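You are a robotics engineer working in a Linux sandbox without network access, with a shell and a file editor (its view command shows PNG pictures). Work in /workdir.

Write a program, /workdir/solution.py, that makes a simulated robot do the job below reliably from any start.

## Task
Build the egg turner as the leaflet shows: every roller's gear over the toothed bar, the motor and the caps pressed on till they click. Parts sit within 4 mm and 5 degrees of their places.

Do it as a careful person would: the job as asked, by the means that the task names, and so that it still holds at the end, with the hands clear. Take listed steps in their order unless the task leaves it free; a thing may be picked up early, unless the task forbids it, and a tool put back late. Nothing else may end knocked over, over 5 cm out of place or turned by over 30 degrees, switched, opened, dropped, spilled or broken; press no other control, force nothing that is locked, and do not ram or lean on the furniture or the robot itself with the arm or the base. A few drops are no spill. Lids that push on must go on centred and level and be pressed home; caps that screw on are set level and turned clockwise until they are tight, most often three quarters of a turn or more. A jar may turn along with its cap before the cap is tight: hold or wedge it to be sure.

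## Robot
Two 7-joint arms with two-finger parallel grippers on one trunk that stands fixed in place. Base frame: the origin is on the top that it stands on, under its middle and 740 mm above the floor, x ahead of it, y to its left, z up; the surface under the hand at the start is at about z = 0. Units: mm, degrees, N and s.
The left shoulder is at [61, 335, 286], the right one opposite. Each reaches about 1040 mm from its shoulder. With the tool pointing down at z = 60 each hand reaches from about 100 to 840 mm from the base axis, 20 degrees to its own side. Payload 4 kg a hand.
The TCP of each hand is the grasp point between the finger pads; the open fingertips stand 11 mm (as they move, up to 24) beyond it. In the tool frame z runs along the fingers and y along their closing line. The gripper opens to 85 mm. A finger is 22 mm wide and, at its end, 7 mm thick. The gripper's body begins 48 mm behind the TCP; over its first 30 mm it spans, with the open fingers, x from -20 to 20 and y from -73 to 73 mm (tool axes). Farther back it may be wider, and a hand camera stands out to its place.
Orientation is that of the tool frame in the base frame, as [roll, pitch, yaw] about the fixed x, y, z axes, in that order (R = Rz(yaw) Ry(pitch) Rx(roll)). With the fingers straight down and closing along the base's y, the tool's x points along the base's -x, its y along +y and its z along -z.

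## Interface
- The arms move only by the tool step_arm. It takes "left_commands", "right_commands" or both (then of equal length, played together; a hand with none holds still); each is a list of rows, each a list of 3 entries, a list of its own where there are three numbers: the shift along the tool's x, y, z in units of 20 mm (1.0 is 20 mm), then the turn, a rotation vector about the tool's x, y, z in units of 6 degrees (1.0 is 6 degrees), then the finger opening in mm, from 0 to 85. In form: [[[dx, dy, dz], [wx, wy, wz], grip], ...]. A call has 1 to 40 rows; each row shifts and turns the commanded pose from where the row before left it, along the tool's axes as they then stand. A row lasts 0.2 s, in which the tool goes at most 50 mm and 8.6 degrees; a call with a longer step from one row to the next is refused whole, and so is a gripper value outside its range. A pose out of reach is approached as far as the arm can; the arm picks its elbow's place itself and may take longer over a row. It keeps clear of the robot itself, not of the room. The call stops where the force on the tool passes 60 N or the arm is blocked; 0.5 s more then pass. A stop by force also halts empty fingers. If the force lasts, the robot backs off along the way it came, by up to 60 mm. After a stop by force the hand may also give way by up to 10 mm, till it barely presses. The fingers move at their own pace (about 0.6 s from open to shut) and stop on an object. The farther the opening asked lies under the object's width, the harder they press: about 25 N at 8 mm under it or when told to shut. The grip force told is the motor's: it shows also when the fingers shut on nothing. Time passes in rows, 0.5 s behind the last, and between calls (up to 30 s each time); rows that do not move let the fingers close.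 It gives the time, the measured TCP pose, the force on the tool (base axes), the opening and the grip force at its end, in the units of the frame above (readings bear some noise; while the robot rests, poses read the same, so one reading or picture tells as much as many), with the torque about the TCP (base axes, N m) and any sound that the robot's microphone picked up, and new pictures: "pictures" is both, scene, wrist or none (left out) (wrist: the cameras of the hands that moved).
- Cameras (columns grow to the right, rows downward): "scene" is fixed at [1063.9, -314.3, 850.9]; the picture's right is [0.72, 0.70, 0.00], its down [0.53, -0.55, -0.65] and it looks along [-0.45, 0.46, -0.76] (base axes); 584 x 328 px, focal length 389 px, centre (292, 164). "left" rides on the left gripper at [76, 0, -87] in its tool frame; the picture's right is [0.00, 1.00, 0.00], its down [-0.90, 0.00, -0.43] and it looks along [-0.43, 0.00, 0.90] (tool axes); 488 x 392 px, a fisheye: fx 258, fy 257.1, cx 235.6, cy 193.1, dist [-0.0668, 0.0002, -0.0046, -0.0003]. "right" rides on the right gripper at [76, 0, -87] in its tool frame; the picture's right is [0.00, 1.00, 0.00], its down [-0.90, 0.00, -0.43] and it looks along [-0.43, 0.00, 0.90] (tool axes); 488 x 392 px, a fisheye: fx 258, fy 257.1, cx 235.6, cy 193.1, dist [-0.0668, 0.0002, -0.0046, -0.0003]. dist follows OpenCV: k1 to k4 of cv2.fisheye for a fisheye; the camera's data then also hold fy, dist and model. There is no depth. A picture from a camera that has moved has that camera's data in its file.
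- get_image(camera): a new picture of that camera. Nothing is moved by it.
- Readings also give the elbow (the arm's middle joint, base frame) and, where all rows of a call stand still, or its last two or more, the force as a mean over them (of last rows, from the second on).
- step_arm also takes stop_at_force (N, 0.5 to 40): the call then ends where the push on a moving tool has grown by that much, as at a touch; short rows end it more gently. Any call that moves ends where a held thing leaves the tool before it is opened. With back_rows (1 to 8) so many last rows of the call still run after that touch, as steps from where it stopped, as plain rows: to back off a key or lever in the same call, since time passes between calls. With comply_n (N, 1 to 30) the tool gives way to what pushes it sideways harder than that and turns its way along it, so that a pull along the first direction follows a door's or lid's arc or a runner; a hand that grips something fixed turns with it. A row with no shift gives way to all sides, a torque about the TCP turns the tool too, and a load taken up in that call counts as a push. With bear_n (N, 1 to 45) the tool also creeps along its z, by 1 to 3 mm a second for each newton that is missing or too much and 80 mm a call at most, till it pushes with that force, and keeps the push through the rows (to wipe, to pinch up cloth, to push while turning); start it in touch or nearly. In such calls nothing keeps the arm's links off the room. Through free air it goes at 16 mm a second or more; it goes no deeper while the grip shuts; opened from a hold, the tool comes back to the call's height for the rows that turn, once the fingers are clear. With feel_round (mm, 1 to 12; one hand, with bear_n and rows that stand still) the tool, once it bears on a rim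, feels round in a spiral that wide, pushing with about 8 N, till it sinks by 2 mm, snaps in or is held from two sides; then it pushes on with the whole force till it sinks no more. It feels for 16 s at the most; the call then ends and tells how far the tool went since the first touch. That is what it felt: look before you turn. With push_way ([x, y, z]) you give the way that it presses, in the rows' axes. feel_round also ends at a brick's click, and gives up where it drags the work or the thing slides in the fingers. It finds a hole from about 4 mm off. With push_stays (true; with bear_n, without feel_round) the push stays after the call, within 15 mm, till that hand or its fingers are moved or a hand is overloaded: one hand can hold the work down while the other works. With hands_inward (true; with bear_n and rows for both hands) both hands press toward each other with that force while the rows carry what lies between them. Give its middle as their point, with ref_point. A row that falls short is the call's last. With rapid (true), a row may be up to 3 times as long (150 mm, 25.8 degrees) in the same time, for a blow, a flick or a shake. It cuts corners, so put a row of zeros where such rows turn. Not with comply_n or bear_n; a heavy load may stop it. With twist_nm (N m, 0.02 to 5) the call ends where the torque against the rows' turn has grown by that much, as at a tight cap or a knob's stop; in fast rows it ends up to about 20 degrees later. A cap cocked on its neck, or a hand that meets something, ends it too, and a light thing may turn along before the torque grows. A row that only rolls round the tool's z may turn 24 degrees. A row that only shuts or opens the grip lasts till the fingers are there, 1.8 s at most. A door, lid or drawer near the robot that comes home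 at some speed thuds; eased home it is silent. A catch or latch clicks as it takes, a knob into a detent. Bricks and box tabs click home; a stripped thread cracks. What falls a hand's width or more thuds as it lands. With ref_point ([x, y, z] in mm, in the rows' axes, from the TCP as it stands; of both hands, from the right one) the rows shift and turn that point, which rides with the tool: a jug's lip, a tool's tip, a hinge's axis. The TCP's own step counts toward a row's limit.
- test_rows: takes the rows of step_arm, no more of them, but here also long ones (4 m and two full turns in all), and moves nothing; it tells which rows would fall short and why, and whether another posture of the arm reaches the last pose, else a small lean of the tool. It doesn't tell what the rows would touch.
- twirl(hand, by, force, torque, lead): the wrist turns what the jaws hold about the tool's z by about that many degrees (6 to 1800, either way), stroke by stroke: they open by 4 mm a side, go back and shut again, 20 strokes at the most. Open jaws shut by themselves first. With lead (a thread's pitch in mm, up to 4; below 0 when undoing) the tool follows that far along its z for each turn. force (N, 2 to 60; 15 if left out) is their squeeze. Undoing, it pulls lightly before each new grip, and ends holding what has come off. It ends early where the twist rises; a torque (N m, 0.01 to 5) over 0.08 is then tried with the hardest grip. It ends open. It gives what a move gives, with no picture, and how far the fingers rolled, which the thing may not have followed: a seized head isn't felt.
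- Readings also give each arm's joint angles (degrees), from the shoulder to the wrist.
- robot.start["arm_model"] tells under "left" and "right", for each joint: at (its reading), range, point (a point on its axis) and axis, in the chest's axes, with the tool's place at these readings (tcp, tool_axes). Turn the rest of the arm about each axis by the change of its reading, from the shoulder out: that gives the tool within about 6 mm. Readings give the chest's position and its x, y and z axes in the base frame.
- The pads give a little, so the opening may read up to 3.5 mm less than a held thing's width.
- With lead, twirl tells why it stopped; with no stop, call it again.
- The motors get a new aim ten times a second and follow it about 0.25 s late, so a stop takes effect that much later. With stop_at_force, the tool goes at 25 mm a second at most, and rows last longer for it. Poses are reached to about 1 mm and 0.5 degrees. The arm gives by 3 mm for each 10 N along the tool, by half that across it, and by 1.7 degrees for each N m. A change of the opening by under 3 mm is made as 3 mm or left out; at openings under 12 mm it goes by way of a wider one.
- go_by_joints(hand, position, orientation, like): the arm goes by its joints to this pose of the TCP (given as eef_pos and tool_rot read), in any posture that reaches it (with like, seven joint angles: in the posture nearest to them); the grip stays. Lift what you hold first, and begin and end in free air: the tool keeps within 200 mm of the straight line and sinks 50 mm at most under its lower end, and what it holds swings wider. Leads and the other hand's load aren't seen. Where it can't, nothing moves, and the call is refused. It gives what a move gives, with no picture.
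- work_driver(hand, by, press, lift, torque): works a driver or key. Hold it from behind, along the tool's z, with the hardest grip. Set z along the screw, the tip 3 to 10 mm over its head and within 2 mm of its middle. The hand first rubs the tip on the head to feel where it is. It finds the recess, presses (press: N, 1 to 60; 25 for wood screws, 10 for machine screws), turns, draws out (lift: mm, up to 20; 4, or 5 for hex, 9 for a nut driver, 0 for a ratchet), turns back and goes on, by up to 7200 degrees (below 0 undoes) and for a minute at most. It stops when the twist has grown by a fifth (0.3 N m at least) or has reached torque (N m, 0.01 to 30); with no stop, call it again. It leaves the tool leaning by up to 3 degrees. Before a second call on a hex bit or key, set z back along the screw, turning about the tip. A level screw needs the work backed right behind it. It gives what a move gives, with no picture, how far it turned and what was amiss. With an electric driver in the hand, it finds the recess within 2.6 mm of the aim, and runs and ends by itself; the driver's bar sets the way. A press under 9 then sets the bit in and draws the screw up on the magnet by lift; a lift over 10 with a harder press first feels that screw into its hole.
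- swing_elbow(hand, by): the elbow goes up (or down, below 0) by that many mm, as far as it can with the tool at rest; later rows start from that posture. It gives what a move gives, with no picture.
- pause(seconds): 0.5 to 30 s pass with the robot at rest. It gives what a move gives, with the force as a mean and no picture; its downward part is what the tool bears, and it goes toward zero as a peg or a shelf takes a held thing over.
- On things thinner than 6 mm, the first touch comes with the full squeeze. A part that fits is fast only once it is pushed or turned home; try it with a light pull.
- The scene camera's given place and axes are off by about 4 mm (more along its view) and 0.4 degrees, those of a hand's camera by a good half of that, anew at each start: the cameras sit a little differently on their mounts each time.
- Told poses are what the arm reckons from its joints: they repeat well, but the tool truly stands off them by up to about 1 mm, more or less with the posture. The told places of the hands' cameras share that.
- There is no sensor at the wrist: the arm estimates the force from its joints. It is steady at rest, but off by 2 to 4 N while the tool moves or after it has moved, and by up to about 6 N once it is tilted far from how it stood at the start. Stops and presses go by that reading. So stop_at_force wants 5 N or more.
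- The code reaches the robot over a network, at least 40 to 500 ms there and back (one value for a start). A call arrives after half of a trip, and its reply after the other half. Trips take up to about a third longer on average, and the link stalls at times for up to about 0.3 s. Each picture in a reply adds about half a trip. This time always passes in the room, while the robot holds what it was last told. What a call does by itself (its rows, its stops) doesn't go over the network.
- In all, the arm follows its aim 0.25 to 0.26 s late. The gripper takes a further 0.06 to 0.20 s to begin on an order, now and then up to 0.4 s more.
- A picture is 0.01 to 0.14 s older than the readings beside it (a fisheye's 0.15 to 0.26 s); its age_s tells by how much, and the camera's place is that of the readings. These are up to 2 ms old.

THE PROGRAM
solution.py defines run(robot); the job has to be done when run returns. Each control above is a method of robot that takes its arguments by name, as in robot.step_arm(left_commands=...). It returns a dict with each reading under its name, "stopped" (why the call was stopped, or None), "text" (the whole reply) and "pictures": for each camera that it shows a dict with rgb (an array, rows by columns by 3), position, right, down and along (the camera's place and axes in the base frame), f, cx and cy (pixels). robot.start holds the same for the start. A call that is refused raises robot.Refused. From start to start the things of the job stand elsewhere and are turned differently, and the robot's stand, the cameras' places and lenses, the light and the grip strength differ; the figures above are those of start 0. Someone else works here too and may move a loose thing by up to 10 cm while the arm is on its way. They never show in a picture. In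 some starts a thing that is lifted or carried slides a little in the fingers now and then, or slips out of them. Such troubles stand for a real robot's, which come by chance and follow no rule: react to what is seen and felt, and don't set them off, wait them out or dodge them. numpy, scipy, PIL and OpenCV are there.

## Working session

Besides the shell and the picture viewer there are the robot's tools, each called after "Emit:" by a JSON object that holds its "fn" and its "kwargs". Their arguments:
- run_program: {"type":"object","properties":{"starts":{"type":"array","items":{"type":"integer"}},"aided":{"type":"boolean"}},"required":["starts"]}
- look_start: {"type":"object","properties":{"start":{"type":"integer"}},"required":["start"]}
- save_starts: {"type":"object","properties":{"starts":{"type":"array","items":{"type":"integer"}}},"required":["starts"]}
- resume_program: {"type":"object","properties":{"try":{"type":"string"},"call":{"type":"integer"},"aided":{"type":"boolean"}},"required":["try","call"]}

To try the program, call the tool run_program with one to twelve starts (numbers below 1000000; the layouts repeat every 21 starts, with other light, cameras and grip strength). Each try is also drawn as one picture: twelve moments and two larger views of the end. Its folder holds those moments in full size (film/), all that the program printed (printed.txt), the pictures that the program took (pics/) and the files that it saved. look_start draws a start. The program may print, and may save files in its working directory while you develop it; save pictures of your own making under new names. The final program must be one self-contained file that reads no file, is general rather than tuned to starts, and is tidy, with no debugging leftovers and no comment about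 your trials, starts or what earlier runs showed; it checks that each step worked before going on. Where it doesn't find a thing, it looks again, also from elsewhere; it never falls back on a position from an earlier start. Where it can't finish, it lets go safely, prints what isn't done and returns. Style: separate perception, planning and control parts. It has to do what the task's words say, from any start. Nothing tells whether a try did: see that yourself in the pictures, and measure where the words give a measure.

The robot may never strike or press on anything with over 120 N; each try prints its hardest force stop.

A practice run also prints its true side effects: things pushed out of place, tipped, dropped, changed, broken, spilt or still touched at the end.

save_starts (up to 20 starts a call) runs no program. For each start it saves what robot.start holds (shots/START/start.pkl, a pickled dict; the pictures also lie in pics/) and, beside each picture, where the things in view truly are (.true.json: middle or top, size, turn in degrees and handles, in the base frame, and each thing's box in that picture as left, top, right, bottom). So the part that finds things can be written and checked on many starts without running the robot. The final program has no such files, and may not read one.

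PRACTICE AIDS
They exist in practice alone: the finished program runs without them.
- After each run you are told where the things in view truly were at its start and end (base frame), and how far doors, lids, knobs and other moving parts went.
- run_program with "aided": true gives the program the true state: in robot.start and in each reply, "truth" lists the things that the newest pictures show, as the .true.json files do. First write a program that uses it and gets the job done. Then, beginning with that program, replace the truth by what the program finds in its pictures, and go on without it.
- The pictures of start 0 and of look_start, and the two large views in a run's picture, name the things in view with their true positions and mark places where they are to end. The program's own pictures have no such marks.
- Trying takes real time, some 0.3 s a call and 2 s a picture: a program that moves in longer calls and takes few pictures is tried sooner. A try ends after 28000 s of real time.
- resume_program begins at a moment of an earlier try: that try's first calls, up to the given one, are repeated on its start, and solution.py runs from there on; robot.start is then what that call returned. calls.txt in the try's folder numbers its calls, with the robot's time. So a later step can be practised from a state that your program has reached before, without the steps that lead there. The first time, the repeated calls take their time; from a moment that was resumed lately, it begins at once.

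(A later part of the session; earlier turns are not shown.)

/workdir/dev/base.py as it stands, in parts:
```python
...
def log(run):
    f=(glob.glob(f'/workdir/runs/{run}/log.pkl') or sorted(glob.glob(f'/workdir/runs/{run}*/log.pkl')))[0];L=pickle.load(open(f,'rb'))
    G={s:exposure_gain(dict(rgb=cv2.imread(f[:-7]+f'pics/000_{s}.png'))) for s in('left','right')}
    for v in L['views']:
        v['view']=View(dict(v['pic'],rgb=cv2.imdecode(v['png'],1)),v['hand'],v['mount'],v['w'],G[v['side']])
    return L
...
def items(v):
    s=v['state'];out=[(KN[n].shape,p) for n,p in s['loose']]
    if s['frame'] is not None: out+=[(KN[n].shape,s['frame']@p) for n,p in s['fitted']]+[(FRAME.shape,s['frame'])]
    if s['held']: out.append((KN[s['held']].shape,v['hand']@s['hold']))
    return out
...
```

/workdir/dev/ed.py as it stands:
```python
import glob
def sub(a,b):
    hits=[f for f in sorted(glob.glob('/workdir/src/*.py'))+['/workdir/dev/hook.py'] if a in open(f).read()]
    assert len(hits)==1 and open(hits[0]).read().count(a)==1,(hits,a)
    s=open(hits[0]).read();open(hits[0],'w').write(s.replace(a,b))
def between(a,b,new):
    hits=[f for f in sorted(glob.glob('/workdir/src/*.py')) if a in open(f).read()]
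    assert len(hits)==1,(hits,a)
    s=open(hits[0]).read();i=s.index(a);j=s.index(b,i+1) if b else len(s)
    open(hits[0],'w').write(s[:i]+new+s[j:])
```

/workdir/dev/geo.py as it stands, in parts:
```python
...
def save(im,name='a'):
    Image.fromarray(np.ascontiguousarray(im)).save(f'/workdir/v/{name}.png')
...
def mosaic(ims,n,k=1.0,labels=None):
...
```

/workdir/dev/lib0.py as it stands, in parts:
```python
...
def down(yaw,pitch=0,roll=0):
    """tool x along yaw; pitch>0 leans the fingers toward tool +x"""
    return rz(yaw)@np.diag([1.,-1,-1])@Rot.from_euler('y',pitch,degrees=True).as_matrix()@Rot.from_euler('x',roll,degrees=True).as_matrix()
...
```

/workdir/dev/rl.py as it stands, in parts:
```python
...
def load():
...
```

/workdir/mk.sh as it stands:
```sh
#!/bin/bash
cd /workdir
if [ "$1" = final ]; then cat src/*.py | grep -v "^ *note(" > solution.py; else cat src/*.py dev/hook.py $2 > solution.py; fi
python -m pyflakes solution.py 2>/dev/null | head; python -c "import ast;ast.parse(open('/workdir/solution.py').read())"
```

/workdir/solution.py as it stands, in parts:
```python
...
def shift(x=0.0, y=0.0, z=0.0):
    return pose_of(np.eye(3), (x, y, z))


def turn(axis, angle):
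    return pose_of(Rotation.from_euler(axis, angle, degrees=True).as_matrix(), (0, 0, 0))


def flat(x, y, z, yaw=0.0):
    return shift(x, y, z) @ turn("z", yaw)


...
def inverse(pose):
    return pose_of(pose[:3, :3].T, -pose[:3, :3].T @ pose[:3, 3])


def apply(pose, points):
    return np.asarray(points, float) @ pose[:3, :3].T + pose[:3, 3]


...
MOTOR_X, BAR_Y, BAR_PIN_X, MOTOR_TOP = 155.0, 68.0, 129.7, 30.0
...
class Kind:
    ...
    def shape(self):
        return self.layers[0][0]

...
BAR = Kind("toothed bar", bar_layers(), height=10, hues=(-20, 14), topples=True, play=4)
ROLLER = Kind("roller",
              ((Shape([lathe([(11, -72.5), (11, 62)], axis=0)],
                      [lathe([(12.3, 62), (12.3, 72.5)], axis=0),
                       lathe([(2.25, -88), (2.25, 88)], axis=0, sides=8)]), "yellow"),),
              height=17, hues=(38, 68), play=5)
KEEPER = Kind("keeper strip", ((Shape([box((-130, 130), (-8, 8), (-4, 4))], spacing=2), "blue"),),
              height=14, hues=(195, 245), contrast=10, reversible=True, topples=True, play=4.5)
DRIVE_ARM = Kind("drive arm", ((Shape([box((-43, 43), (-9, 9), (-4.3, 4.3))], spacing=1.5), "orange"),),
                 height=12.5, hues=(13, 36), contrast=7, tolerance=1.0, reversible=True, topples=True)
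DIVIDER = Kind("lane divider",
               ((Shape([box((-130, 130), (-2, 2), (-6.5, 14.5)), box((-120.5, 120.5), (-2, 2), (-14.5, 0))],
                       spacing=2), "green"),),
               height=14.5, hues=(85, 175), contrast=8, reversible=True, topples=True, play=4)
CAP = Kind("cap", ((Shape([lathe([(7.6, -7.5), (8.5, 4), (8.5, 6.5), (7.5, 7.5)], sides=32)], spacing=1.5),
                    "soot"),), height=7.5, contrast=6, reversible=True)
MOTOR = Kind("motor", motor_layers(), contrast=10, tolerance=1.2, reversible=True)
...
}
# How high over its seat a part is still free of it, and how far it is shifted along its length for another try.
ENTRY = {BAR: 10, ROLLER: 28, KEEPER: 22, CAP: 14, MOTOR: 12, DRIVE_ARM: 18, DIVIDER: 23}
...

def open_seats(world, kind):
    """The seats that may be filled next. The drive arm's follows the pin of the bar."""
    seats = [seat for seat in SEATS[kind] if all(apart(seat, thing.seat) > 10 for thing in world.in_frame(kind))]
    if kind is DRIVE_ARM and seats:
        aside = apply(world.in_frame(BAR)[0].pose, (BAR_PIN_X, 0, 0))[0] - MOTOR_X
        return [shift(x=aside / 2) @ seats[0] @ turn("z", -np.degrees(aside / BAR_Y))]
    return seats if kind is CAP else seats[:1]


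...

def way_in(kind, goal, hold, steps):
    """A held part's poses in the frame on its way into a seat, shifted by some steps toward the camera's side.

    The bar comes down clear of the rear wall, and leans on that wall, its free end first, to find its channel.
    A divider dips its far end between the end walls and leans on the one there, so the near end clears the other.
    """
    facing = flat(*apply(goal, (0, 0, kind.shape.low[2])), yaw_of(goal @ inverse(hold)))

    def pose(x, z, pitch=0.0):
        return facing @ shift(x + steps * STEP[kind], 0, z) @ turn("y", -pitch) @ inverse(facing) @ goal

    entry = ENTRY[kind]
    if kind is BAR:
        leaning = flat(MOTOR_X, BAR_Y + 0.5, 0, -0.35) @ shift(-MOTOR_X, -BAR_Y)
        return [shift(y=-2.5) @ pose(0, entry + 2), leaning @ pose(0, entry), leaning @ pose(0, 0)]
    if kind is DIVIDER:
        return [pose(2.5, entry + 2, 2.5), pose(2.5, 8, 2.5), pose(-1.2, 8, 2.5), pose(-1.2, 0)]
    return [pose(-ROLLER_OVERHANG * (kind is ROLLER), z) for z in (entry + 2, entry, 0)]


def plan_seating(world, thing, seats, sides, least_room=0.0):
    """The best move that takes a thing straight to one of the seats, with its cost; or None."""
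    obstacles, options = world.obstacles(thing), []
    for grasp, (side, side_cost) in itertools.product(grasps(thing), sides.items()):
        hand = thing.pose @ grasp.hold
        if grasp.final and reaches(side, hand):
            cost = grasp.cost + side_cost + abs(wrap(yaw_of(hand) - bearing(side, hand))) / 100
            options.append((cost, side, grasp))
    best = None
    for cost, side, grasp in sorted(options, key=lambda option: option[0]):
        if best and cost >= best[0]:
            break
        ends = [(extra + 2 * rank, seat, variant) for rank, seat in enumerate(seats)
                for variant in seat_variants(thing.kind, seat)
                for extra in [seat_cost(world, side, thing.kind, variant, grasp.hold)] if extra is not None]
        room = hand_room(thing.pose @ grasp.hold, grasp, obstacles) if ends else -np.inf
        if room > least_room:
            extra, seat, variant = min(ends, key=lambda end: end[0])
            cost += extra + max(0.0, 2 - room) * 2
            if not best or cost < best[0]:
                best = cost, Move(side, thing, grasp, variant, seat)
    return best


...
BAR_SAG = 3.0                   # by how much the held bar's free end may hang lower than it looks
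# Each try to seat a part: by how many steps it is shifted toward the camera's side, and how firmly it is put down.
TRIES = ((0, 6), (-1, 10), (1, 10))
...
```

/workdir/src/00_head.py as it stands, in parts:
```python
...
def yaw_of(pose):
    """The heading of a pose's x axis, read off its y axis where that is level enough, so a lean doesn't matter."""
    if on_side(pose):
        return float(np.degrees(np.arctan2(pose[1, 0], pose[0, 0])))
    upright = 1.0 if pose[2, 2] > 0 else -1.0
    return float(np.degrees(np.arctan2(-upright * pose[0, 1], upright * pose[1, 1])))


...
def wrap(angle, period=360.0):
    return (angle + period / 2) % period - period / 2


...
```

View /workdir/v/a.png

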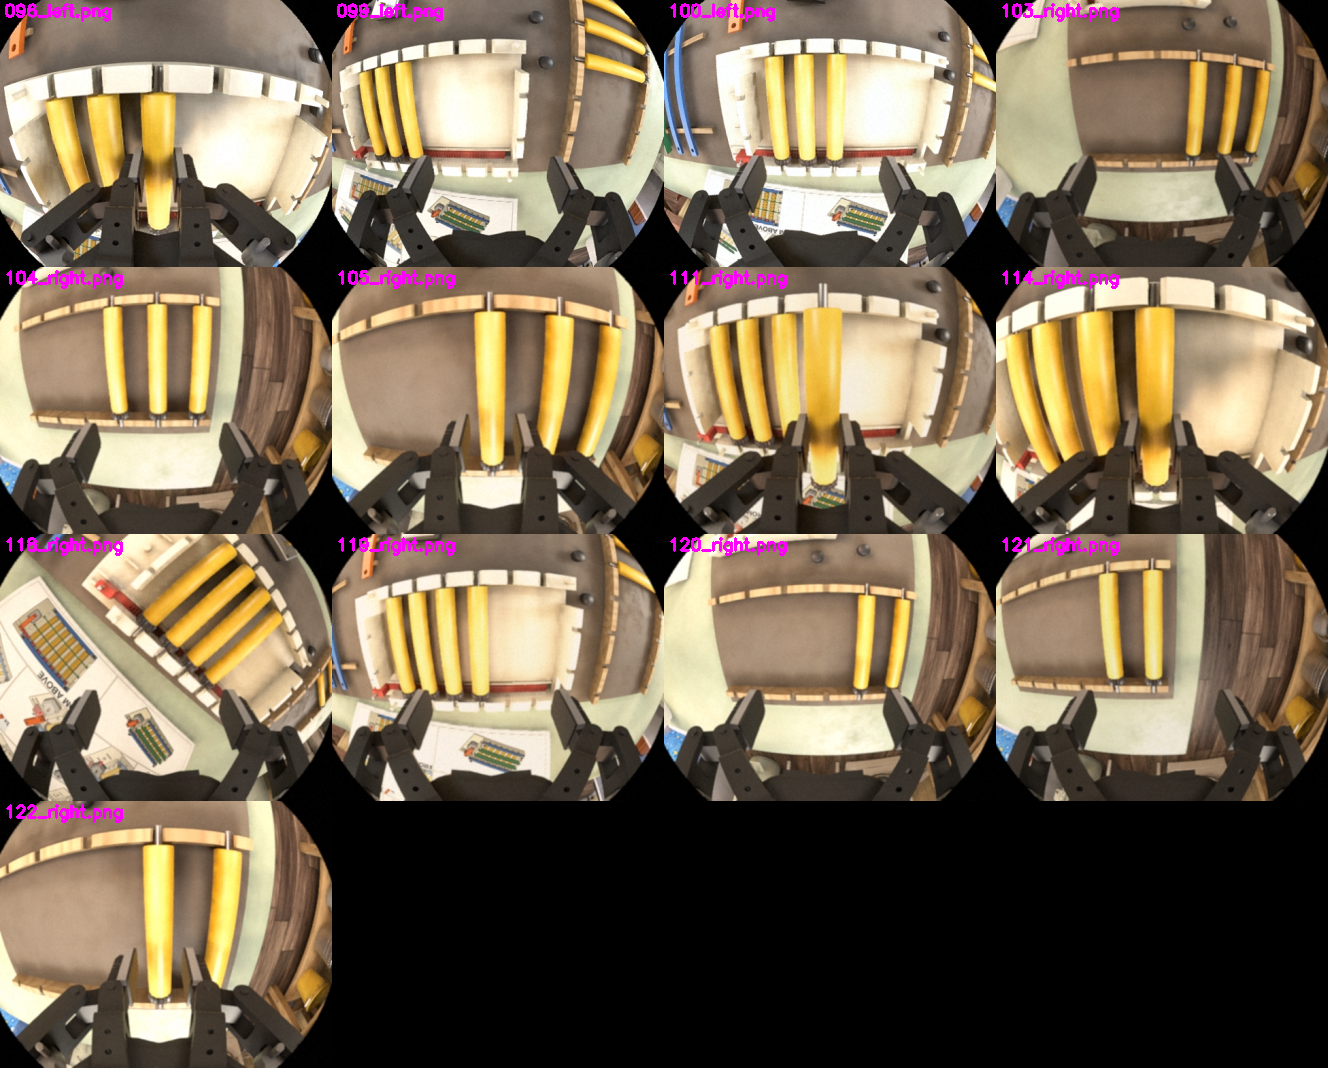

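```bash
cd /workdir/dev; cat > t.py <<'EOF'
from base import *
fs=[f'/workdir/runs/027_start501/pics/{n}_right.png' for n in (128,133,134,136,141,149)]
save(mosaic([cv2.imread(f)[:330,44:444,::-1] for f in fs],3,labels=[f.split('/')[-1] for f in fs]))
EOF
python t.py; cat /workdir/runs/027_start501/pics/133_right.json | tr -d ' \n' | head -c 500
```

```text
{"position":[615.8,71.9,263.4],"right":[0.7465,-0.6653,-0.0013],"down":[-0.6002,-0.6742,0.4305],"along":[-0.2873,-0.3205,-0.9026],"f":258.0,"cx":235.6,"cy":193.1,"fy":257.1,"dist":[-0.0668,0.0002,-0.0046,-0.0003],"model":"fisheye","age_s":0.233}
```

View /workdir/v/a.png

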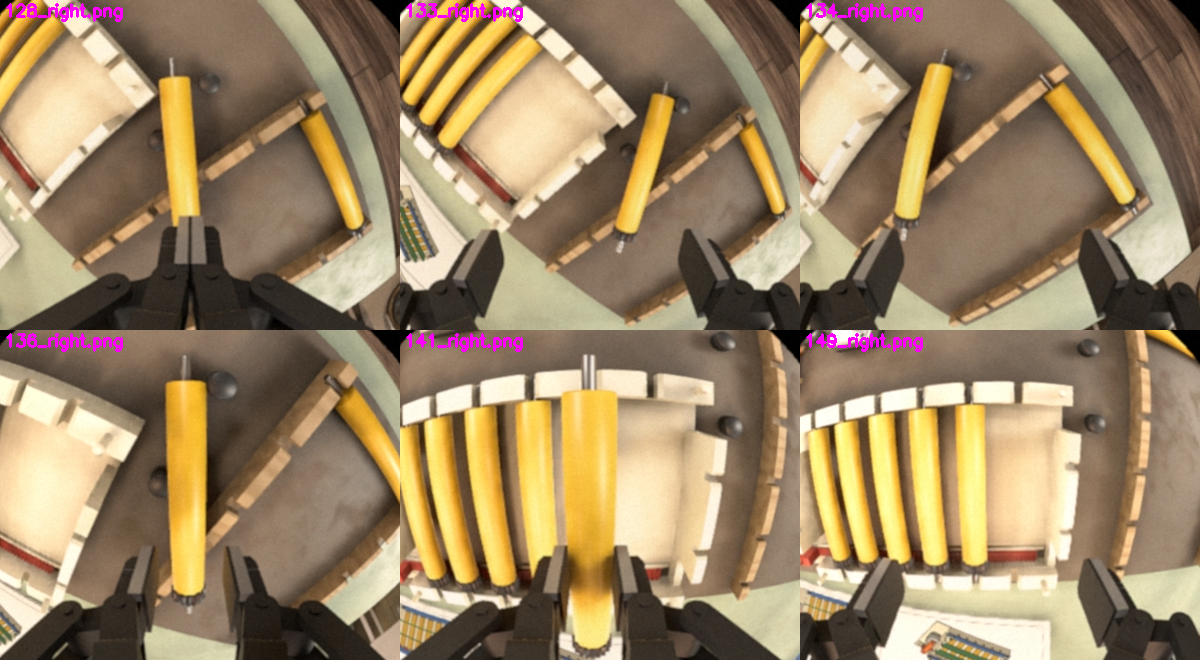

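```bash
cd /workdir/dev; ls ../runs/027_start501/pics/1[67]*.png | xargs -n1 basename | tr '\n' ' '; cat > t.py <<'EOF'
from base import *
fs=[f for f in sorted(glob.glob('/workdir/runs/027_start501/pics/*.png')) if 165<=int(f.split('/')[-1][:3])<=169][-2:]
save(mosaic([cv2.resize(cv2.imread(f)[20:290,70:420,::-1],None,fx=2,fy=2,interpolation=cv2.INTER_CUBIC) for f in fs],2,labels=[f.split('/')[-1] for f in fs]))
EOF
python t.py
```

```text
161_right.png 165_right.png 166_right.png 167_right.png 168_right.png 170_left.png 171_left.png 172_left.png 178_left.png 
```

View /workdir/v/a.png

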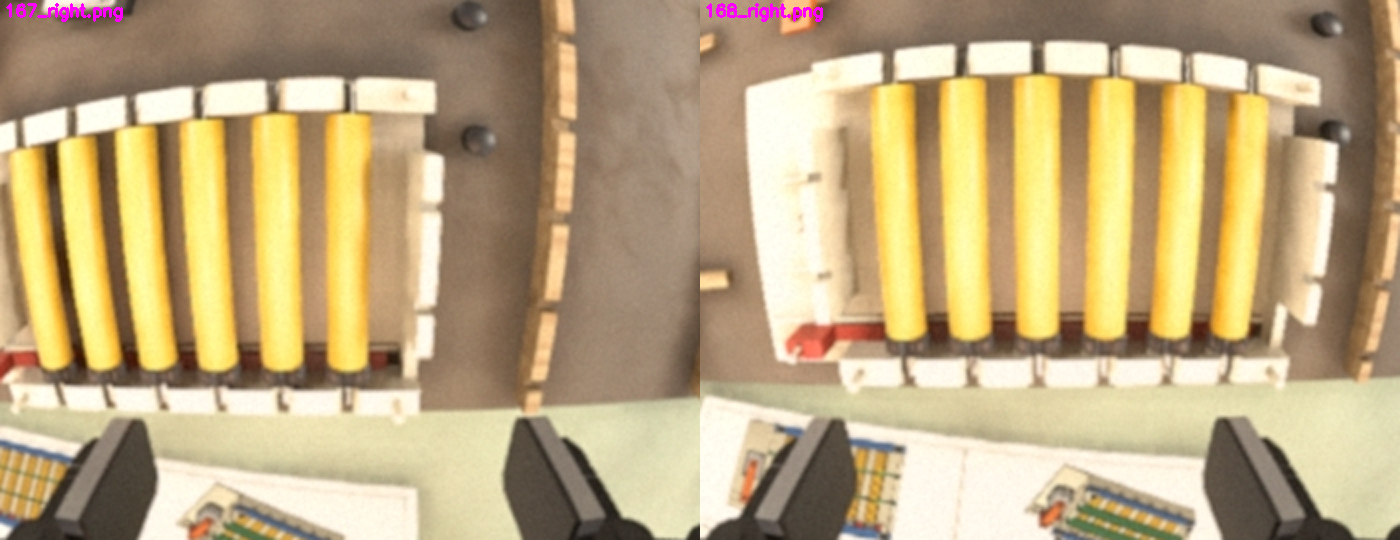

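```bash
cd /workdir; cp solution.py dev/final_v1.py; ./mk.sh dev
```

```text
(no output)
```

Emit:
{"fn": "run_program", "kwargs": {"starts": [502,504,505,508], "aided": true}}

```text
start 502: the program ran to its end; ended at 759 s after 298 calls; force stops 0; side effects: none; picture: runs/028_start502/film.png
truly, at the start (base frame, mm): toothed bar middle [580.0, 380.0, 41.0], turned -180.0 degrees; egg roller middle [711.0, -135.0, 26.0], turned -180.0 degrees; egg roller middle [659.0, -135.0, 26.0], turned -180.0 degrees; egg roller middle [607.0, -135.0, 26.0], turned -180.0 degrees; egg roller middle [555.0, -135.0, 26.0], turned -180.0 degrees; egg roller middle [503.0, -135.0, 26.0], turned -180.0 degrees; egg roller middle [451.0, -135.0, 26.0], turned -180.0 degrees; keeper strip middle [580.0, 430.0, 23.0], turned -180.0 degrees; lane divider middle [580.0, 532.0, 24.0], turned -180.0 degrees; keeper strip middle [580.0, 482.0, 23.0], turned -180.0 degrees; lane divider middle [580.0, 578.0, 24.0], turned -180.0 degrees; drive arm middle [690.0, 300.0, 22.0], turned 90.0 degrees; push cap middle [668.0, -22.0, 17.0], turned -180.0 degrees; push cap middle [681.0, 213.0, 17.0], turned -34.0 degrees; push cap middle [684.0, 261.0, 17.0], turned 138.0 degrees; push cap middle [727.0, 237.0, 17.0], turned 80.0 degrees
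truly, at the end (base frame, mm): toothed bar middle [463.0, 178.0, 35.0], turned 90.0 degrees; egg roller middle [531.0, 60.0, 33.0], turned 90.0 degrees; egg roller middle [531.0, 97.0, 33.0], turned 90.0 degrees; egg roller middle [531.0, 133.0, 33.0], turned 90.0 degrees; egg roller middle [531.0, 241.0, 33.0], turned 90.0 degrees; egg roller middle [531.0, 204.0, 33.0], turned 90.0 degrees; egg roller middle [531.0, 168.0, 33.0], turned 90.0 degrees; keeper strip middle [449.0, 150.0, 47.0], turned 90.0 degrees; lane divider middle [511.0, 151.0, 61.0], turned 90.0 degrees; keeper strip middle [613.0, 150.0, 47.0], turned 90.0 degrees; lane divider middle [562.0, 151.0, 61.0], turned 90.0 degrees; drive arm middle [497.0, 306.0, 48.0], turned 88.0 degrees; push cap middle [613.0, 33.0, 59.0], turned -135.0 degrees; push cap middle [449.0, 267.0, 59.0], turned -20.0 degrees; push cap middle [449.0, 33.0, 59.0], turned 139.0 degrees; push cap middle [613.0, 267.0, 59.0], turned 99.0 degrees
c281 v119 t722] pick left lane divider cost 0.0 [580. 578.  24.]
  held 1.00/1.00/105  [-0.2 -0.1 -0.1  0.   0.1 -0.1]
  down lane divider [ 0.7 -0.1  0.2] [-0.9  0.   2.4] False
  gap 0.2 1.00/1.00/105
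  check lane divider 0.97/0.88/358 [0.3 0.7 0.1] [0.4 0.7 0.9]
  review drive arm 0.97/1.00/136 [-0.1 -0.4 -0.6] [-0.  -0.1  0.3]
  review lane divider 0.99/1.00/390 [0.4 0.8 0.5] [0.6 0.8 0.7]
  review lane divider 0.99/0.97/535 [ 0.5 -0.1  0.5] [ 0.9 -0.1  1. ]
The egg turner is built.
cpu 63

start 504: the program ran to its end; ended at 953 s after 340 calls; force stops 0; side effects: none; picture: runs/028_start504/film.png
truly, at the start (base frame, mm): toothed bar middle [581.0, 380.0, 41.0], turned 180.0 degrees; egg roller middle [710.0, -135.0, 26.0], turned 180.0 degrees; egg roller middle [658.0, -135.0, 26.0], turned 180.0 degrees; egg roller middle [606.0, -135.0, 26.0], turned 180.0 degrees; egg roller middle [554.0, -135.0, 26.0], turned 180.0 degrees; egg roller middle [502.0, -135.0, 26.0], turned 180.0 degrees; egg roller middle [450.0, -135.0, 26.0], turned 180.0 degrees; keeper strip middle [580.0, 430.0, 23.0], turned 180.0 degrees; lane divider middle [580.0, 532.0, 24.0], turned 180.0 degrees; keeper strip middle [580.0, 482.0, 23.0], turned 180.0 degrees; lane divider middle [580.0, 578.0, 24.0], turned 180.0 degrees; drive arm middle [690.0, 300.0, 22.0], turned 90.0 degrees; push cap middle [662.0, -22.0, 17.0], turned -104.0 degrees; push cap middle [609.0, -22.0, 17.0], turned 85.0 degrees; push cap middle [757.0, 59.0, 8.0], turned 86.0 degrees; push cap middle [758.0, 156.0, 8.0], turned -93.0 degrees
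truly, at the end (base frame, mm): toothed bar middle [463.0, 178.0, 35.0], turned 90.0 degrees; egg roller middle [531.0, 60.0, 33.0], turned 90.0 degrees; egg roller middle [531.0, 97.0, 33.0], turned 90.0 degrees; egg roller middle [531.0, 133.0, 33.0], turned 90.0 degrees; egg roller middle [531.0, 241.0, 33.0], turned 90.0 degrees; egg roller middle [531.0, 205.0, 33.0], turned 90.0 degrees; egg roller middle [531.0, 169.0, 33.0], turned 90.0 degrees; keeper strip middle [449.0, 151.0, 47.0], turned 90.0 degrees; lane divider middle [511.0, 151.0, 61.0], turned 90.0 degrees; keeper strip middle [613.0, 150.0, 47.0], turned 90.0 degrees; lane divider middle [561.0, 151.0, 61.0], turned 90.0 degrees; drive arm middle [497.0, 306.0, 48.0], turned 89.0 degrees; push cap middle [613.0, 267.0, 59.0], turned -59.0 degrees; push cap middle [449.0, 268.0, 59.0], turned 145.0 degrees; push cap middle [449.0, 34.0, 59.0], turned 41.0 degrees; push cap middle [613.0, 33.0, 59.0], turned -17.0 degrees
]
[c323 v131 t912] pick left lane divider cost 0.0 [580. 579.  23.]
  held 0.98/1.00/106  [-0.1 -0.  -0.1  0.   0.1 -0.1]
  down lane divider [ 0.5 -0.7  0.2] [-0.6 -2.7  0.9] False
  gap 0.6 1.00/1.00/106
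  check lane divider 0.89/0.84/396 [ 0.6  0.8 -0.1] [0.2 0.8 0.9]
  review drive arm 0.90/0.95/179 [-0.  -1.   0.8] [ 0.  -0.8  2.1]
  review lane divider 0.99/0.95/521 [0.1 0.4 0.8] [0.4 0.4 1.7]
  review lane divider 0.99/1.00/394 [0.5 0.8 1. ] [0.1 0.8 0.9]
The egg turner is built.
cpu 82

start 505: the program ran to its end; ended at 739 s after 293 calls; force stops 0; side effects: none; picture: runs/028_start505/film.png
truly, at the start (base frame, mm): toothed bar middle [581.0, 380.0, 41.0], turned 180.0 degrees; egg roller middle [710.0, -135.0, 26.0], turned 180.0 degrees; egg roller middle [658.0, -135.0, 26.0], turned 180.0 degrees; egg roller middle [606.0, -135.0, 26.0], turned 180.0 degrees; egg roller middle [554.0, -135.0, 26.0], turned 180.0 degrees; egg roller middle [502.0, -135.0, 26.0], turned 180.0 degrees; egg roller middle [450.0, -135.0, 26.0], turned 180.0 degrees; keeper strip middle [580.0, 430.0, 23.0], turned 180.0 degrees; lane divider middle [580.0, 532.0, 24.0], turned 180.0 degrees; keeper strip middle [580.0, 482.0, 23.0], turned 180.0 degrees; lane divider middle [580.0, 578.0, 24.0], turned 180.0 degrees; drive arm middle [690.0, 300.0, 22.0], turned 90.0 degrees; push cap middle [680.0, 162.0, 17.0], turned 51.0 degrees; push cap middle [739.0, 201.0, 17.0], turned -2.0 degrees; push cap middle [750.0, 105.0, 8.0], turned -166.0 degrees; push cap middle [649.0, -18.0, 17.0], turned -27.0 degrees
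truly, at the end (base frame, mm): toothed bar middle [463.0, 175.0, 35.0], turned 90.0 degrees; egg roller middle [531.0, 61.0, 33.0], turned 90.0 degrees; egg roller middle [532.0, 98.0, 33.0], turned 90.0 degrees; egg roller middle [531.0, 133.0, 33.0], turned 90.0 degrees; egg roller middle [532.0, 241.0, 33.0], turned 90.0 degrees; egg roller middle [531.0, 205.0, 33.0], turned 90.0 degrees; egg roller middle [532.0, 169.0, 33.0], turned 90.0 degrees; keeper strip middle [449.0, 151.0, 47.0], turned 90.0 degrees; lane divider middle [511.0, 152.0, 61.0], turned 90.0 degrees; keeper strip middle [614.0, 151.0, 47.0], turned 90.0 degrees; lane divider middle [561.0, 152.0, 61.0], turned 90.0 degrees; drive arm middle [497.0, 305.0, 48.0], turned 91.0 degrees; push cap middle [449.0, 268.0, 59.0], turned 66.0 degrees; push cap middle [449.0, 34.0, 59.0], turned 12.0 degrees; push cap middle [613.0, 34.0, 59.0], turned -165.0 degrees; push cap middle [613.0, 268.0, 59.0], turned 3.0 degrees
6 v119 t702] pick left lane divider cost 0.0 [581. 578.  22.]
  held 1.00/1.00/68  [ 0.5 -0.2  0.   0.   0.  -0.2]
  down lane divider [-0.1 -0.6 -1. ] [-1.  -1.3  0.9] False
  gap -0.7 1.00/1.00/111
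  check lane divider 0.98/0.93/350 [-0.2  0.4  0.4] [0.5 0.4 1.5]
  review drive arm 0.82/0.96/197 [-0.6 -0.1  0.5] [-0.6 -0.   1.1]
  review lane divider 0.88/0.76/526 [-0.1  0.4  0.5] [0.  0.4 1.2]
  review lane divider 0.98/0.89/392 [-0.5  0.7  1.1] [0.4 0.7 0.7]
The egg turner is built.
cpu 88

start 508: the program ran to its end; ended at 686 s after 286 calls; force stops 0; side effects: none; picture: runs/028_start508/film.png
truly, at the start (base frame, mm): toothed bar middle [581.0, 380.0, 41.0], turned 180.0 degrees; egg roller middle [710.0, -135.0, 26.0], turned 180.0 degrees; egg roller middle [658.0, -135.0, 26.0], turned 180.0 degrees; egg roller middle [606.0, -135.0, 26.0], turned 180.0 degrees; egg roller middle [554.0, -135.0, 26.0], turned 180.0 degrees; egg roller middle [502.0, -135.0, 26.0], turned 180.0 degrees; egg roller middle [450.0, -135.0, 26.0], turned 180.0 degrees; keeper strip middle [580.0, 430.0, 23.0], turned 180.0 degrees; lane divider middle [580.0, 532.0, 24.0], turned 180.0 degrees; keeper strip middle [580.0, 482.0, 23.0], turned 180.0 degrees; lane divider middle [580.0, 578.0, 24.0], turned 180.0 degrees; drive arm middle [690.0, 300.0, 22.0], turned 90.0 degrees; push cap middle [666.0, 14.0, 17.0], turned -134.0 degrees; push cap middle [580.0, -10.0, 17.0], turned -108.0 degrees; push cap middle [718.0, 89.0, 17.0], turned 20.0 degrees; push cap middle [726.0, 159.0, 17.0], turned -168.0 degrees
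truly, at the end (base frame, mm): toothed bar middle [463.0, 178.0, 35.0], turned 90.0 degrees; egg roller middle [531.0, 60.0, 33.0], turned 90.0 degrees; egg roller middle [531.0, 96.0, 33.0], turned 90.0 degrees; egg roller middle [531.0, 132.0, 33.0], turned 90.0 degrees; egg roller middle [532.0, 239.0, 33.0], turned 90.0 degrees; egg roller middle [531.0, 204.0, 33.0], turned 90.0 degrees; egg roller middle [531.0, 168.0, 33.0], turned 90.0 degrees; keeper strip middle [449.0, 150.0, 47.0], turned 90.0 degrees; lane divider middle [512.0, 151.0, 61.0], turned 90.0 degrees; keeper strip middle [613.0, 149.0, 47.0], turned 90.0 degrees; lane divider middle [561.0, 151.0, 61.0], turned 90.0 degrees; drive arm middle [498.0, 306.0, 48.0], turned 88.0 degrees; push cap middle [613.0, 267.0, 59.0], turned -105.0 degrees; push cap middle [449.0, 33.0, 59.0], turned -66.0 degrees; push cap middle [613.0, 33.0, 59.0], turned 32.0 degrees; push cap middle [449.0, 267.0, 59.0], turned -154.0 degrees
117 t651] pick left lane divider cost 0.0 [580. 578.  24.]
  held 0.99/1.00/105  [-0.1 -0.1 -0.1  0.   0.1 -0. ]
  down lane divider [-0.2 -0.2  0.3] [-1.4 -0.9  3.8] False
  gap 0.4 0.99/1.00/105
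  check lane divider 0.99/0.93/349 [-0.3  0.3 -0.7] [0.3 0.3 0.9]
  review drive arm 0.89/0.97/184 [ 1.3 -0.2  1. ] [ 1.3 -0.3  0.9]
  review lane divider 0.97/0.91/527 [ 0.6  0.2 -1.1] [0.6 0.2 0.3]
  review lane divider 0.98/0.90/395 [ 0.1  0.3 -1.2] [ 0.6  0.3 -0.3]
The egg turner is built.
cpu 64
```

```bash
cd /workdir; for d in runs/028_*; do echo == $d; grep -E "^Trouble|down (toothed|drive)|^  bar|check drive" $d/printed.txt | cut -c1-110; done; echo; echo drive arm history; grep -h "down drive" runs/02[456]*/printed.txt | awk '{$1=$2=$3="";print}' | sed 's/\] .*\] /] /' | tr -s ' ' | tr '\n' '|'; cd dev; cat > t.py <<'EOF'
import glob,json,numpy as np
for s in (502,505,508):
    for f in sorted(glob.glob(f'/workdir/runs/027_start{s}/pics/0[234]*_left.json')):
        j=json.load(open(f));print(s,f.split('/')[-1][:3],j['position'],end='; ')
    print()
EOF
python t.py | cut -c1-520
```

```text
== runs/028_start502
  down toothed bar [ 1.3 -0.6  7. ] [-0.2  0.2  0.6] True
Trouble: the toothed bar didn't go down into its place.
  down toothed bar [0.6 0.2 1.7] [ 0.  -0.5  4.1] False
  bar 0.73/0.89/138 1.9
  down drive arm [ 0.7 -0.1 12.1] [-0.6  0.3 -0.6] True
Trouble: the drive arm didn't go down into its place.
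  down drive arm [ 0.5 -0.2  0.2] [ 1.1 -0.3  1.3] False
  check drive arm 0.93/1.00/238 [-0.7 -0.3  0.3] [-0.7 -0.1  0.5]
== runs/028_start504
  down toothed bar [0.4 1.  1.6] [1.7 1.4 3.9] False
  bar 0.78/0.88/134 1.2
  down drive arm [ 1.1 -0.1 12.6] [-0.7  0.2  0.5] True
Trouble: the drive arm didn't go down into its place.
  down drive arm [ 0.2 -0.1  0.3] [-0.2  0.1  2. ] False
  check drive arm 0.79/0.95/237 [-0.5 -0.2  0.4] [-0.5 -0.8  1.6]
== runs/028_start505
  down toothed bar [-0.   0.2  0.6] [0.9 1.2 1.1] False
  bar 0.71/0.87/139 -1.9
  down drive arm [-0.1  0.1  9.7] [-0.9  2.2  1.9] True
Trouble: the drive arm didn't go down into its place.
  down drive arm [-0.5 -0.3 -0.8] [0.6 0.4 1.5] False
  check drive arm 0.80/0.86/237 [-0.7  0.2  0.8] [-0.7 -0.3  1.4]
== runs/028_start508
  down toothed bar [-0.2  0.2  1.8] [1.1 1.2 4.5] False
  bar 0.75/0.85/134 1.3
  down drive arm [0.5 0.1 0.4] [-2.1  0.3  0.3] True
  check drive arm 0.85/1.00/237 [ 1.1 -0.1  0.9] [1.2 0.2 1.2]

drive arm history
 [ 0.8 -0.2 11.2] True| [-0.7 0.1 -0.6] False| [0.2 0.2 0.4] False| [-0.1 0.5 -0.1] False| [ 0.5 -0.3 2. ] True| [0.5 0.5 0.3] False| [ 0.4 -0.2 1.1] True| [0.4 0.4 0.6] True| [ 0.5 -0.4 0.5] False| [ 0.2 -0.4 0.2] False| [ 0.4 0.2 -0.4] False| [0.3 0.2 0.9] False| [ 0.4 0.1 -0.2] False| [-0.2 -0.1 -0.5] False| [-0.2 -0.4 0.4] False| [ 0.2 -0.1 0.2] False| [ 0.3 -0.2 -0. ] False| [ 0.4 -0.7 0.3] False| [ 0.9 -0.1 12. ] True| [ 0.4 -0.2 -0.1] False| [0.5 0. 0.5] False| [0.8 0.2 1.8] True| [-0. 0.4 0.3] False| [ 0.8 -0. 0.2] False| [-0.3 -0.8 0.2] True| [ 0.2 -0.1 0.4] False|502 020 [609.1, 259.7, 379.6]; 502 021 [567.2, 87.2, 214.1]; 502 023 [600.1, 178.3, 214.6]; 502 024 [516.5, 227.4, 214.4]; 502 026 [428.7, 152.6, 257.4]; 502 028 [664.9, 434.5, 249.8]; 502 030 [637.2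, 324.7, 229.9]; 502 031 [531.7, 379.5, 182.9]; 502 037 [462.5, 225.8, 201.2]; 502 044 [460.6, 225.6, 202.0]; 
505 020 [569.6, 87.3, 214.4]; 505 022 [602.5, 179.4, 214.4]; 505 023 [518.8, 227.7, 214.0]; 505 025 [431.4, 152.5, 256.6]; 505 027 [666.4, 435.4, 248.3]; 505 029 [638.1, 325.7, 228.8]; 505 030 [532.0, 379.7, 182.2]; 505 036 [464.1, 227.1, 201.7]; 505 043 [460.6, 225.4, 202.0]; 505 044 [462.8, 225.3, 201.6]; 
508 020 [567.3, 87.2, 216.3]; 508 022 [601.5, 178.7, 216.4]; 508 023 [516.5, 227.1, 216.4]; 508 025 [430.0, 152.3, 258.7]; 508 027 [664.9, 435.6, 249.9]; 508 029 [637.3, 325.5, 230.3]; 508 030 [530.9, 380.7, 182.1]; 508 036 [463.1, 227.1, 202.6]; 508 043 [461.2, 226.5, 202.3]; 508 049 [461.1, 226.1, 201.8]; 
```

```bash
cd /workdir/dev; cat > t.py <<'EOF'
from base import *
import collections,os
S=collections.defaultdict(list);A=[]
for d in sorted(glob.glob('/workdir/runs/02[34568]*')):
    L=pickle.load(open(d+'/log.pkl','rb'));C=L['calls']
    held={v['call']:v['state'] for v in L['views'] if v['who'][0]=='line_up'}
    for i,c in enumerate(C):
        if c['who']=='go<lower' and i in held and C[i+1]['who']=='feel<lower':
            k=held[i]['held'];n=C[i+1]
            d0=(C[i-1]['pose']-C[i-1]['aim'])[:2,3];d1=(c['pose']-c['aim'])[:2,3];d2=(n['pose']-n['aim'])[:3,3]
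            S[k,c['side']].append(np.r_[d0,d1,d2[:2]])
            if k=='drive arm': A.append((os.path.basename(d)[9:],round(yaw_of(c['pose'])),d1.round(1).tolist(),d2.round(1).tolist()))
for k,v in sorted(S.items()):
    v=np.array(v);print(k,len(v),'mean',v.mean(0),'sd',v.std(0),'corr %.2f %.2f'%(np.corrcoef(v[:,2],v[:,4])[0,1],np.corrcoef(v[:,3],v[:,5])[0,1]) if len(v)>3 else '')
print([a for a in A if a[3][2]>5]);print(collections.Counter(a[1] for a in A))
EOF
python t.py | cut -c1-600
```

```text
('cap', 'left') 107 mean [ 0.05  0.07 -0.01  0.01  0.21 -0.12] sd [0.38 0.39 0.35 0.35 0.31 0.28] corr 0.42 0.32
('cap', 'right') 9 mean [ 0.06  0.23  0.04 -0.28  0.2  -0.06] sd [0.25 0.17 0.3  0.36 0.38 0.27] corr 0.30 0.78
('drive arm', 'left') 40 mean [-0.08 -0.11  0.03 -0.03  0.29 -0.03] sd [0.42 0.4  0.29 0.32 0.38 0.3 ] corr 0.32 0.23
('keeper strip', 'left') 72 mean [-0.04 -0.01  0.08  0.02  0.34 -0.17] sd [0.49 0.3  0.46 0.36 0.35 0.36] corr 0.61 0.32
('lane divider', 'left') 82 mean [-0.05 -0.12  0.13  0.02  0.32 -0.31] sd [0.61 0.36 0.39 0.3  0.44 0.41] corr 0.58 0.29
('motor', 'left') 33 mean [ 0.08 -0.01  0.15  0.    0.35 -0.01] sd [0.35 0.38 0.33 0.45 0.38 0.42] corr 0.28 0.57
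('roller', 'left') 101 mean [-0.09 -0.02 -0.02  0.01  0.23  0.16] sd [0.46 0.32 0.38 0.36 0.4  0.23] corr 0.47 0.22
('roller', 'right') 110 mean [ 0.05 -0.07 -0.07 -0.03  0.13  0.13] sd [0.46 0.38 0.41 0.38 0.42 0.31] corr 0.59 0.39
('toothed bar', 'left') 40 mean [-0.02 -0.12  0.33 -0.03  0.45  0.06] sd [0.35 0.32 0.33 0.46 0.36 0.52] corr 0.41 0.51
[('335', 1, [-0.3, -0.2], [0.6, -0.1, 5.5]), ('335', 1, [0.3, -0.4], [-0.2, 0.2, 5.1]), ('102', 0, [0.4, -0.3], [0.8, -0.2, 11.7]), ('411', 0, [0.0, -0.5], [0.9, -0.1, 12.5]), ('402', 0, [0.1, 0.1], [0.8, 0.2, 6.8]), ('502', -2, [0.3, 0.5], [0.7, -0.1, 12.6]), ('504', -1, [0.2, -0.0], [1.1, -0.1, 13.1]), ('505', 1, [-0.2, -0.5], [-0.1, 0.1, 10.2])]
Counter({0: 24, 1: 7, -1: 4, -2: 4, 2: 1})
```

```bash
cd /workdir/dev; cat > t.py <<'EOF'
from base import *
import os
E=[];B=[]
for d in sorted(glob.glob('/workdir/runs/02[234568]*')):
    L=pickle.load(open(d+'/log.pkl','rb'));V=L['views']
    end=[t for t in V[-1]['truth'] or [] if 'cap' in t['name']]
    for i,v in enumerate(V[:-1]):
        n=V[i+1]
        if v['who'][0]=='line_up' and v['state']['held']=='drive arm' and v['truth'] and n['state']['held']=='drive arm' and len(end)==4:
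            t=[t for t in v['truth'] if 'drive' in t['name']]
            if not t: continue
            p=np.array(t[0]['centre'],float)-(v['hand']@n['state']['hold'])[:3,3]
            f=np.mean([c['centre'] for c in end],0)-n['state']['frame'][:3,3]
            caught=L['calls'][v['call']+1]['pose'][2,3]-L['calls'][v['call']+1]['aim'][2,3]>9
            E.append(np.r_[p[:2]-f[:2],caught,t[0]['yaw']%180-90-wrap(yaw_of(v['hand']@n['state']['hold']),180),t[0]['tilt']])
E=np.array(E);print(len(E),E.mean(0),E.std(0));print(E[E[:,2]>0])
EOF
python t.py | cut -c1-300
```

```text
46 [-1.4  -3.93  0.11 -0.04  4.59] [ 6.61 18.31  0.31  0.28 26.18]
[[ 0.56  0.59  1.    0.29  0.  ]
 [ 0.11 -0.8   1.   -0.17  0.  ]
 [ 0.01 -0.15  1.    0.51  0.  ]
 [ 0.14  0.1   1.    0.12  0.  ]
 [ 0.45 -0.44  1.    0.03  1.  ]]
```

```bash
cd /workdir/dev; cat > e.py <<'EOF'
from ed import *
between('# How high over its seat a part is still free of it','\n\ndef open_seats','''# How high over its seat a part is still free of it, and how far it is shifted for another try.
ENTRY = {BAR: 10, ROLLER: 28, KEEPER: 22, CAP: 14, MOTOR: 12, DRIVE_ARM: 18, DIVIDER: 23}
STEP = {BAR: 0.8, ROLLER: 1.6, KEEPER: 0.8, CAP: 0.8, MOTOR: 0.8, DRIVE_ARM: 0.8, DIVIDER: 1.0}
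UNSEEN_END = {ROLLER: 0.7, DRIVE_ARM: 0.3}      # by how much a held part's round end stands out farther than it looks
''')
between('def way_in(','\n\ndef plan_seating','''def way_in(kind, goal, hold, steps):
    """A held part's poses in the frame on its way into a seat, shifted by some steps toward the camera's side.

    The bar comes down clear of the rear wall, and leans on that wall, its free end first, to find its channel;
    its steps lead away from the wall. A divider dips its far end between the end walls and leans on the one
    there, so the near end clears the other.
    """
    facing = flat(*apply(goal, (0, 0, kind.shape.low[2])), yaw_of(goal @ inverse(hold)))
    entry, aside = ENTRY[kind], steps * STEP[kind]

    def pose(x, z, pitch=0.0):
        return facing @ shift(x + aside, 0, z) @ turn("y", -pitch) @ inverse(facing) @ goal

    if kind is BAR:
        leaning = flat(MOTOR_X, BAR_Y + 0.5 - aside, 0, -0.35) @ shift(-MOTOR_X, -BAR_Y) @ goal
        return [shift(0, -2.5, entry + 2) @ goal, shift(z=entry) @ leaning, leaning]
    if kind is DIVIDER:
        return [pose(2.5, entry + 2, 2.5), pose(2.5, 8, 2.5), pose(-1.2, 8, 2.5), pose(-1.2, 0)]
    return [pose(-UNSEEN_END.get(kind, 0.0), z) for z in (entry + 2, entry, 0)]
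''')
sub("# Each try to seat a part: by how many steps it is shifted toward the camera's side, and how firmly it is put down.","# Each try to seat a part: by how many steps it is shifted, and how firmly it is put down.")
EOF
python e.py; cd ..; ./mk.sh final; python dev/lint.py; awk 'length>120' solution.py; ./mk.sh dev; grep -h -A1 "down motor" runs/02[4568]*/printed.txt | grep pressed | awk '{print $2}' | sort | uniq -c; grep -h -A1 "down cap" runs/02[4568]*/printed.txt | grep pressed | awk '{print $2}' | sort | uniq -c
```

```text
unused top ['run']
Shape []; Kind []; View []; Marks []; Fit []; TopMap []; Thing []; World []; Grasp []; Move []; Trouble []; Arm []; Job []; 
     28 1
    112 1
```

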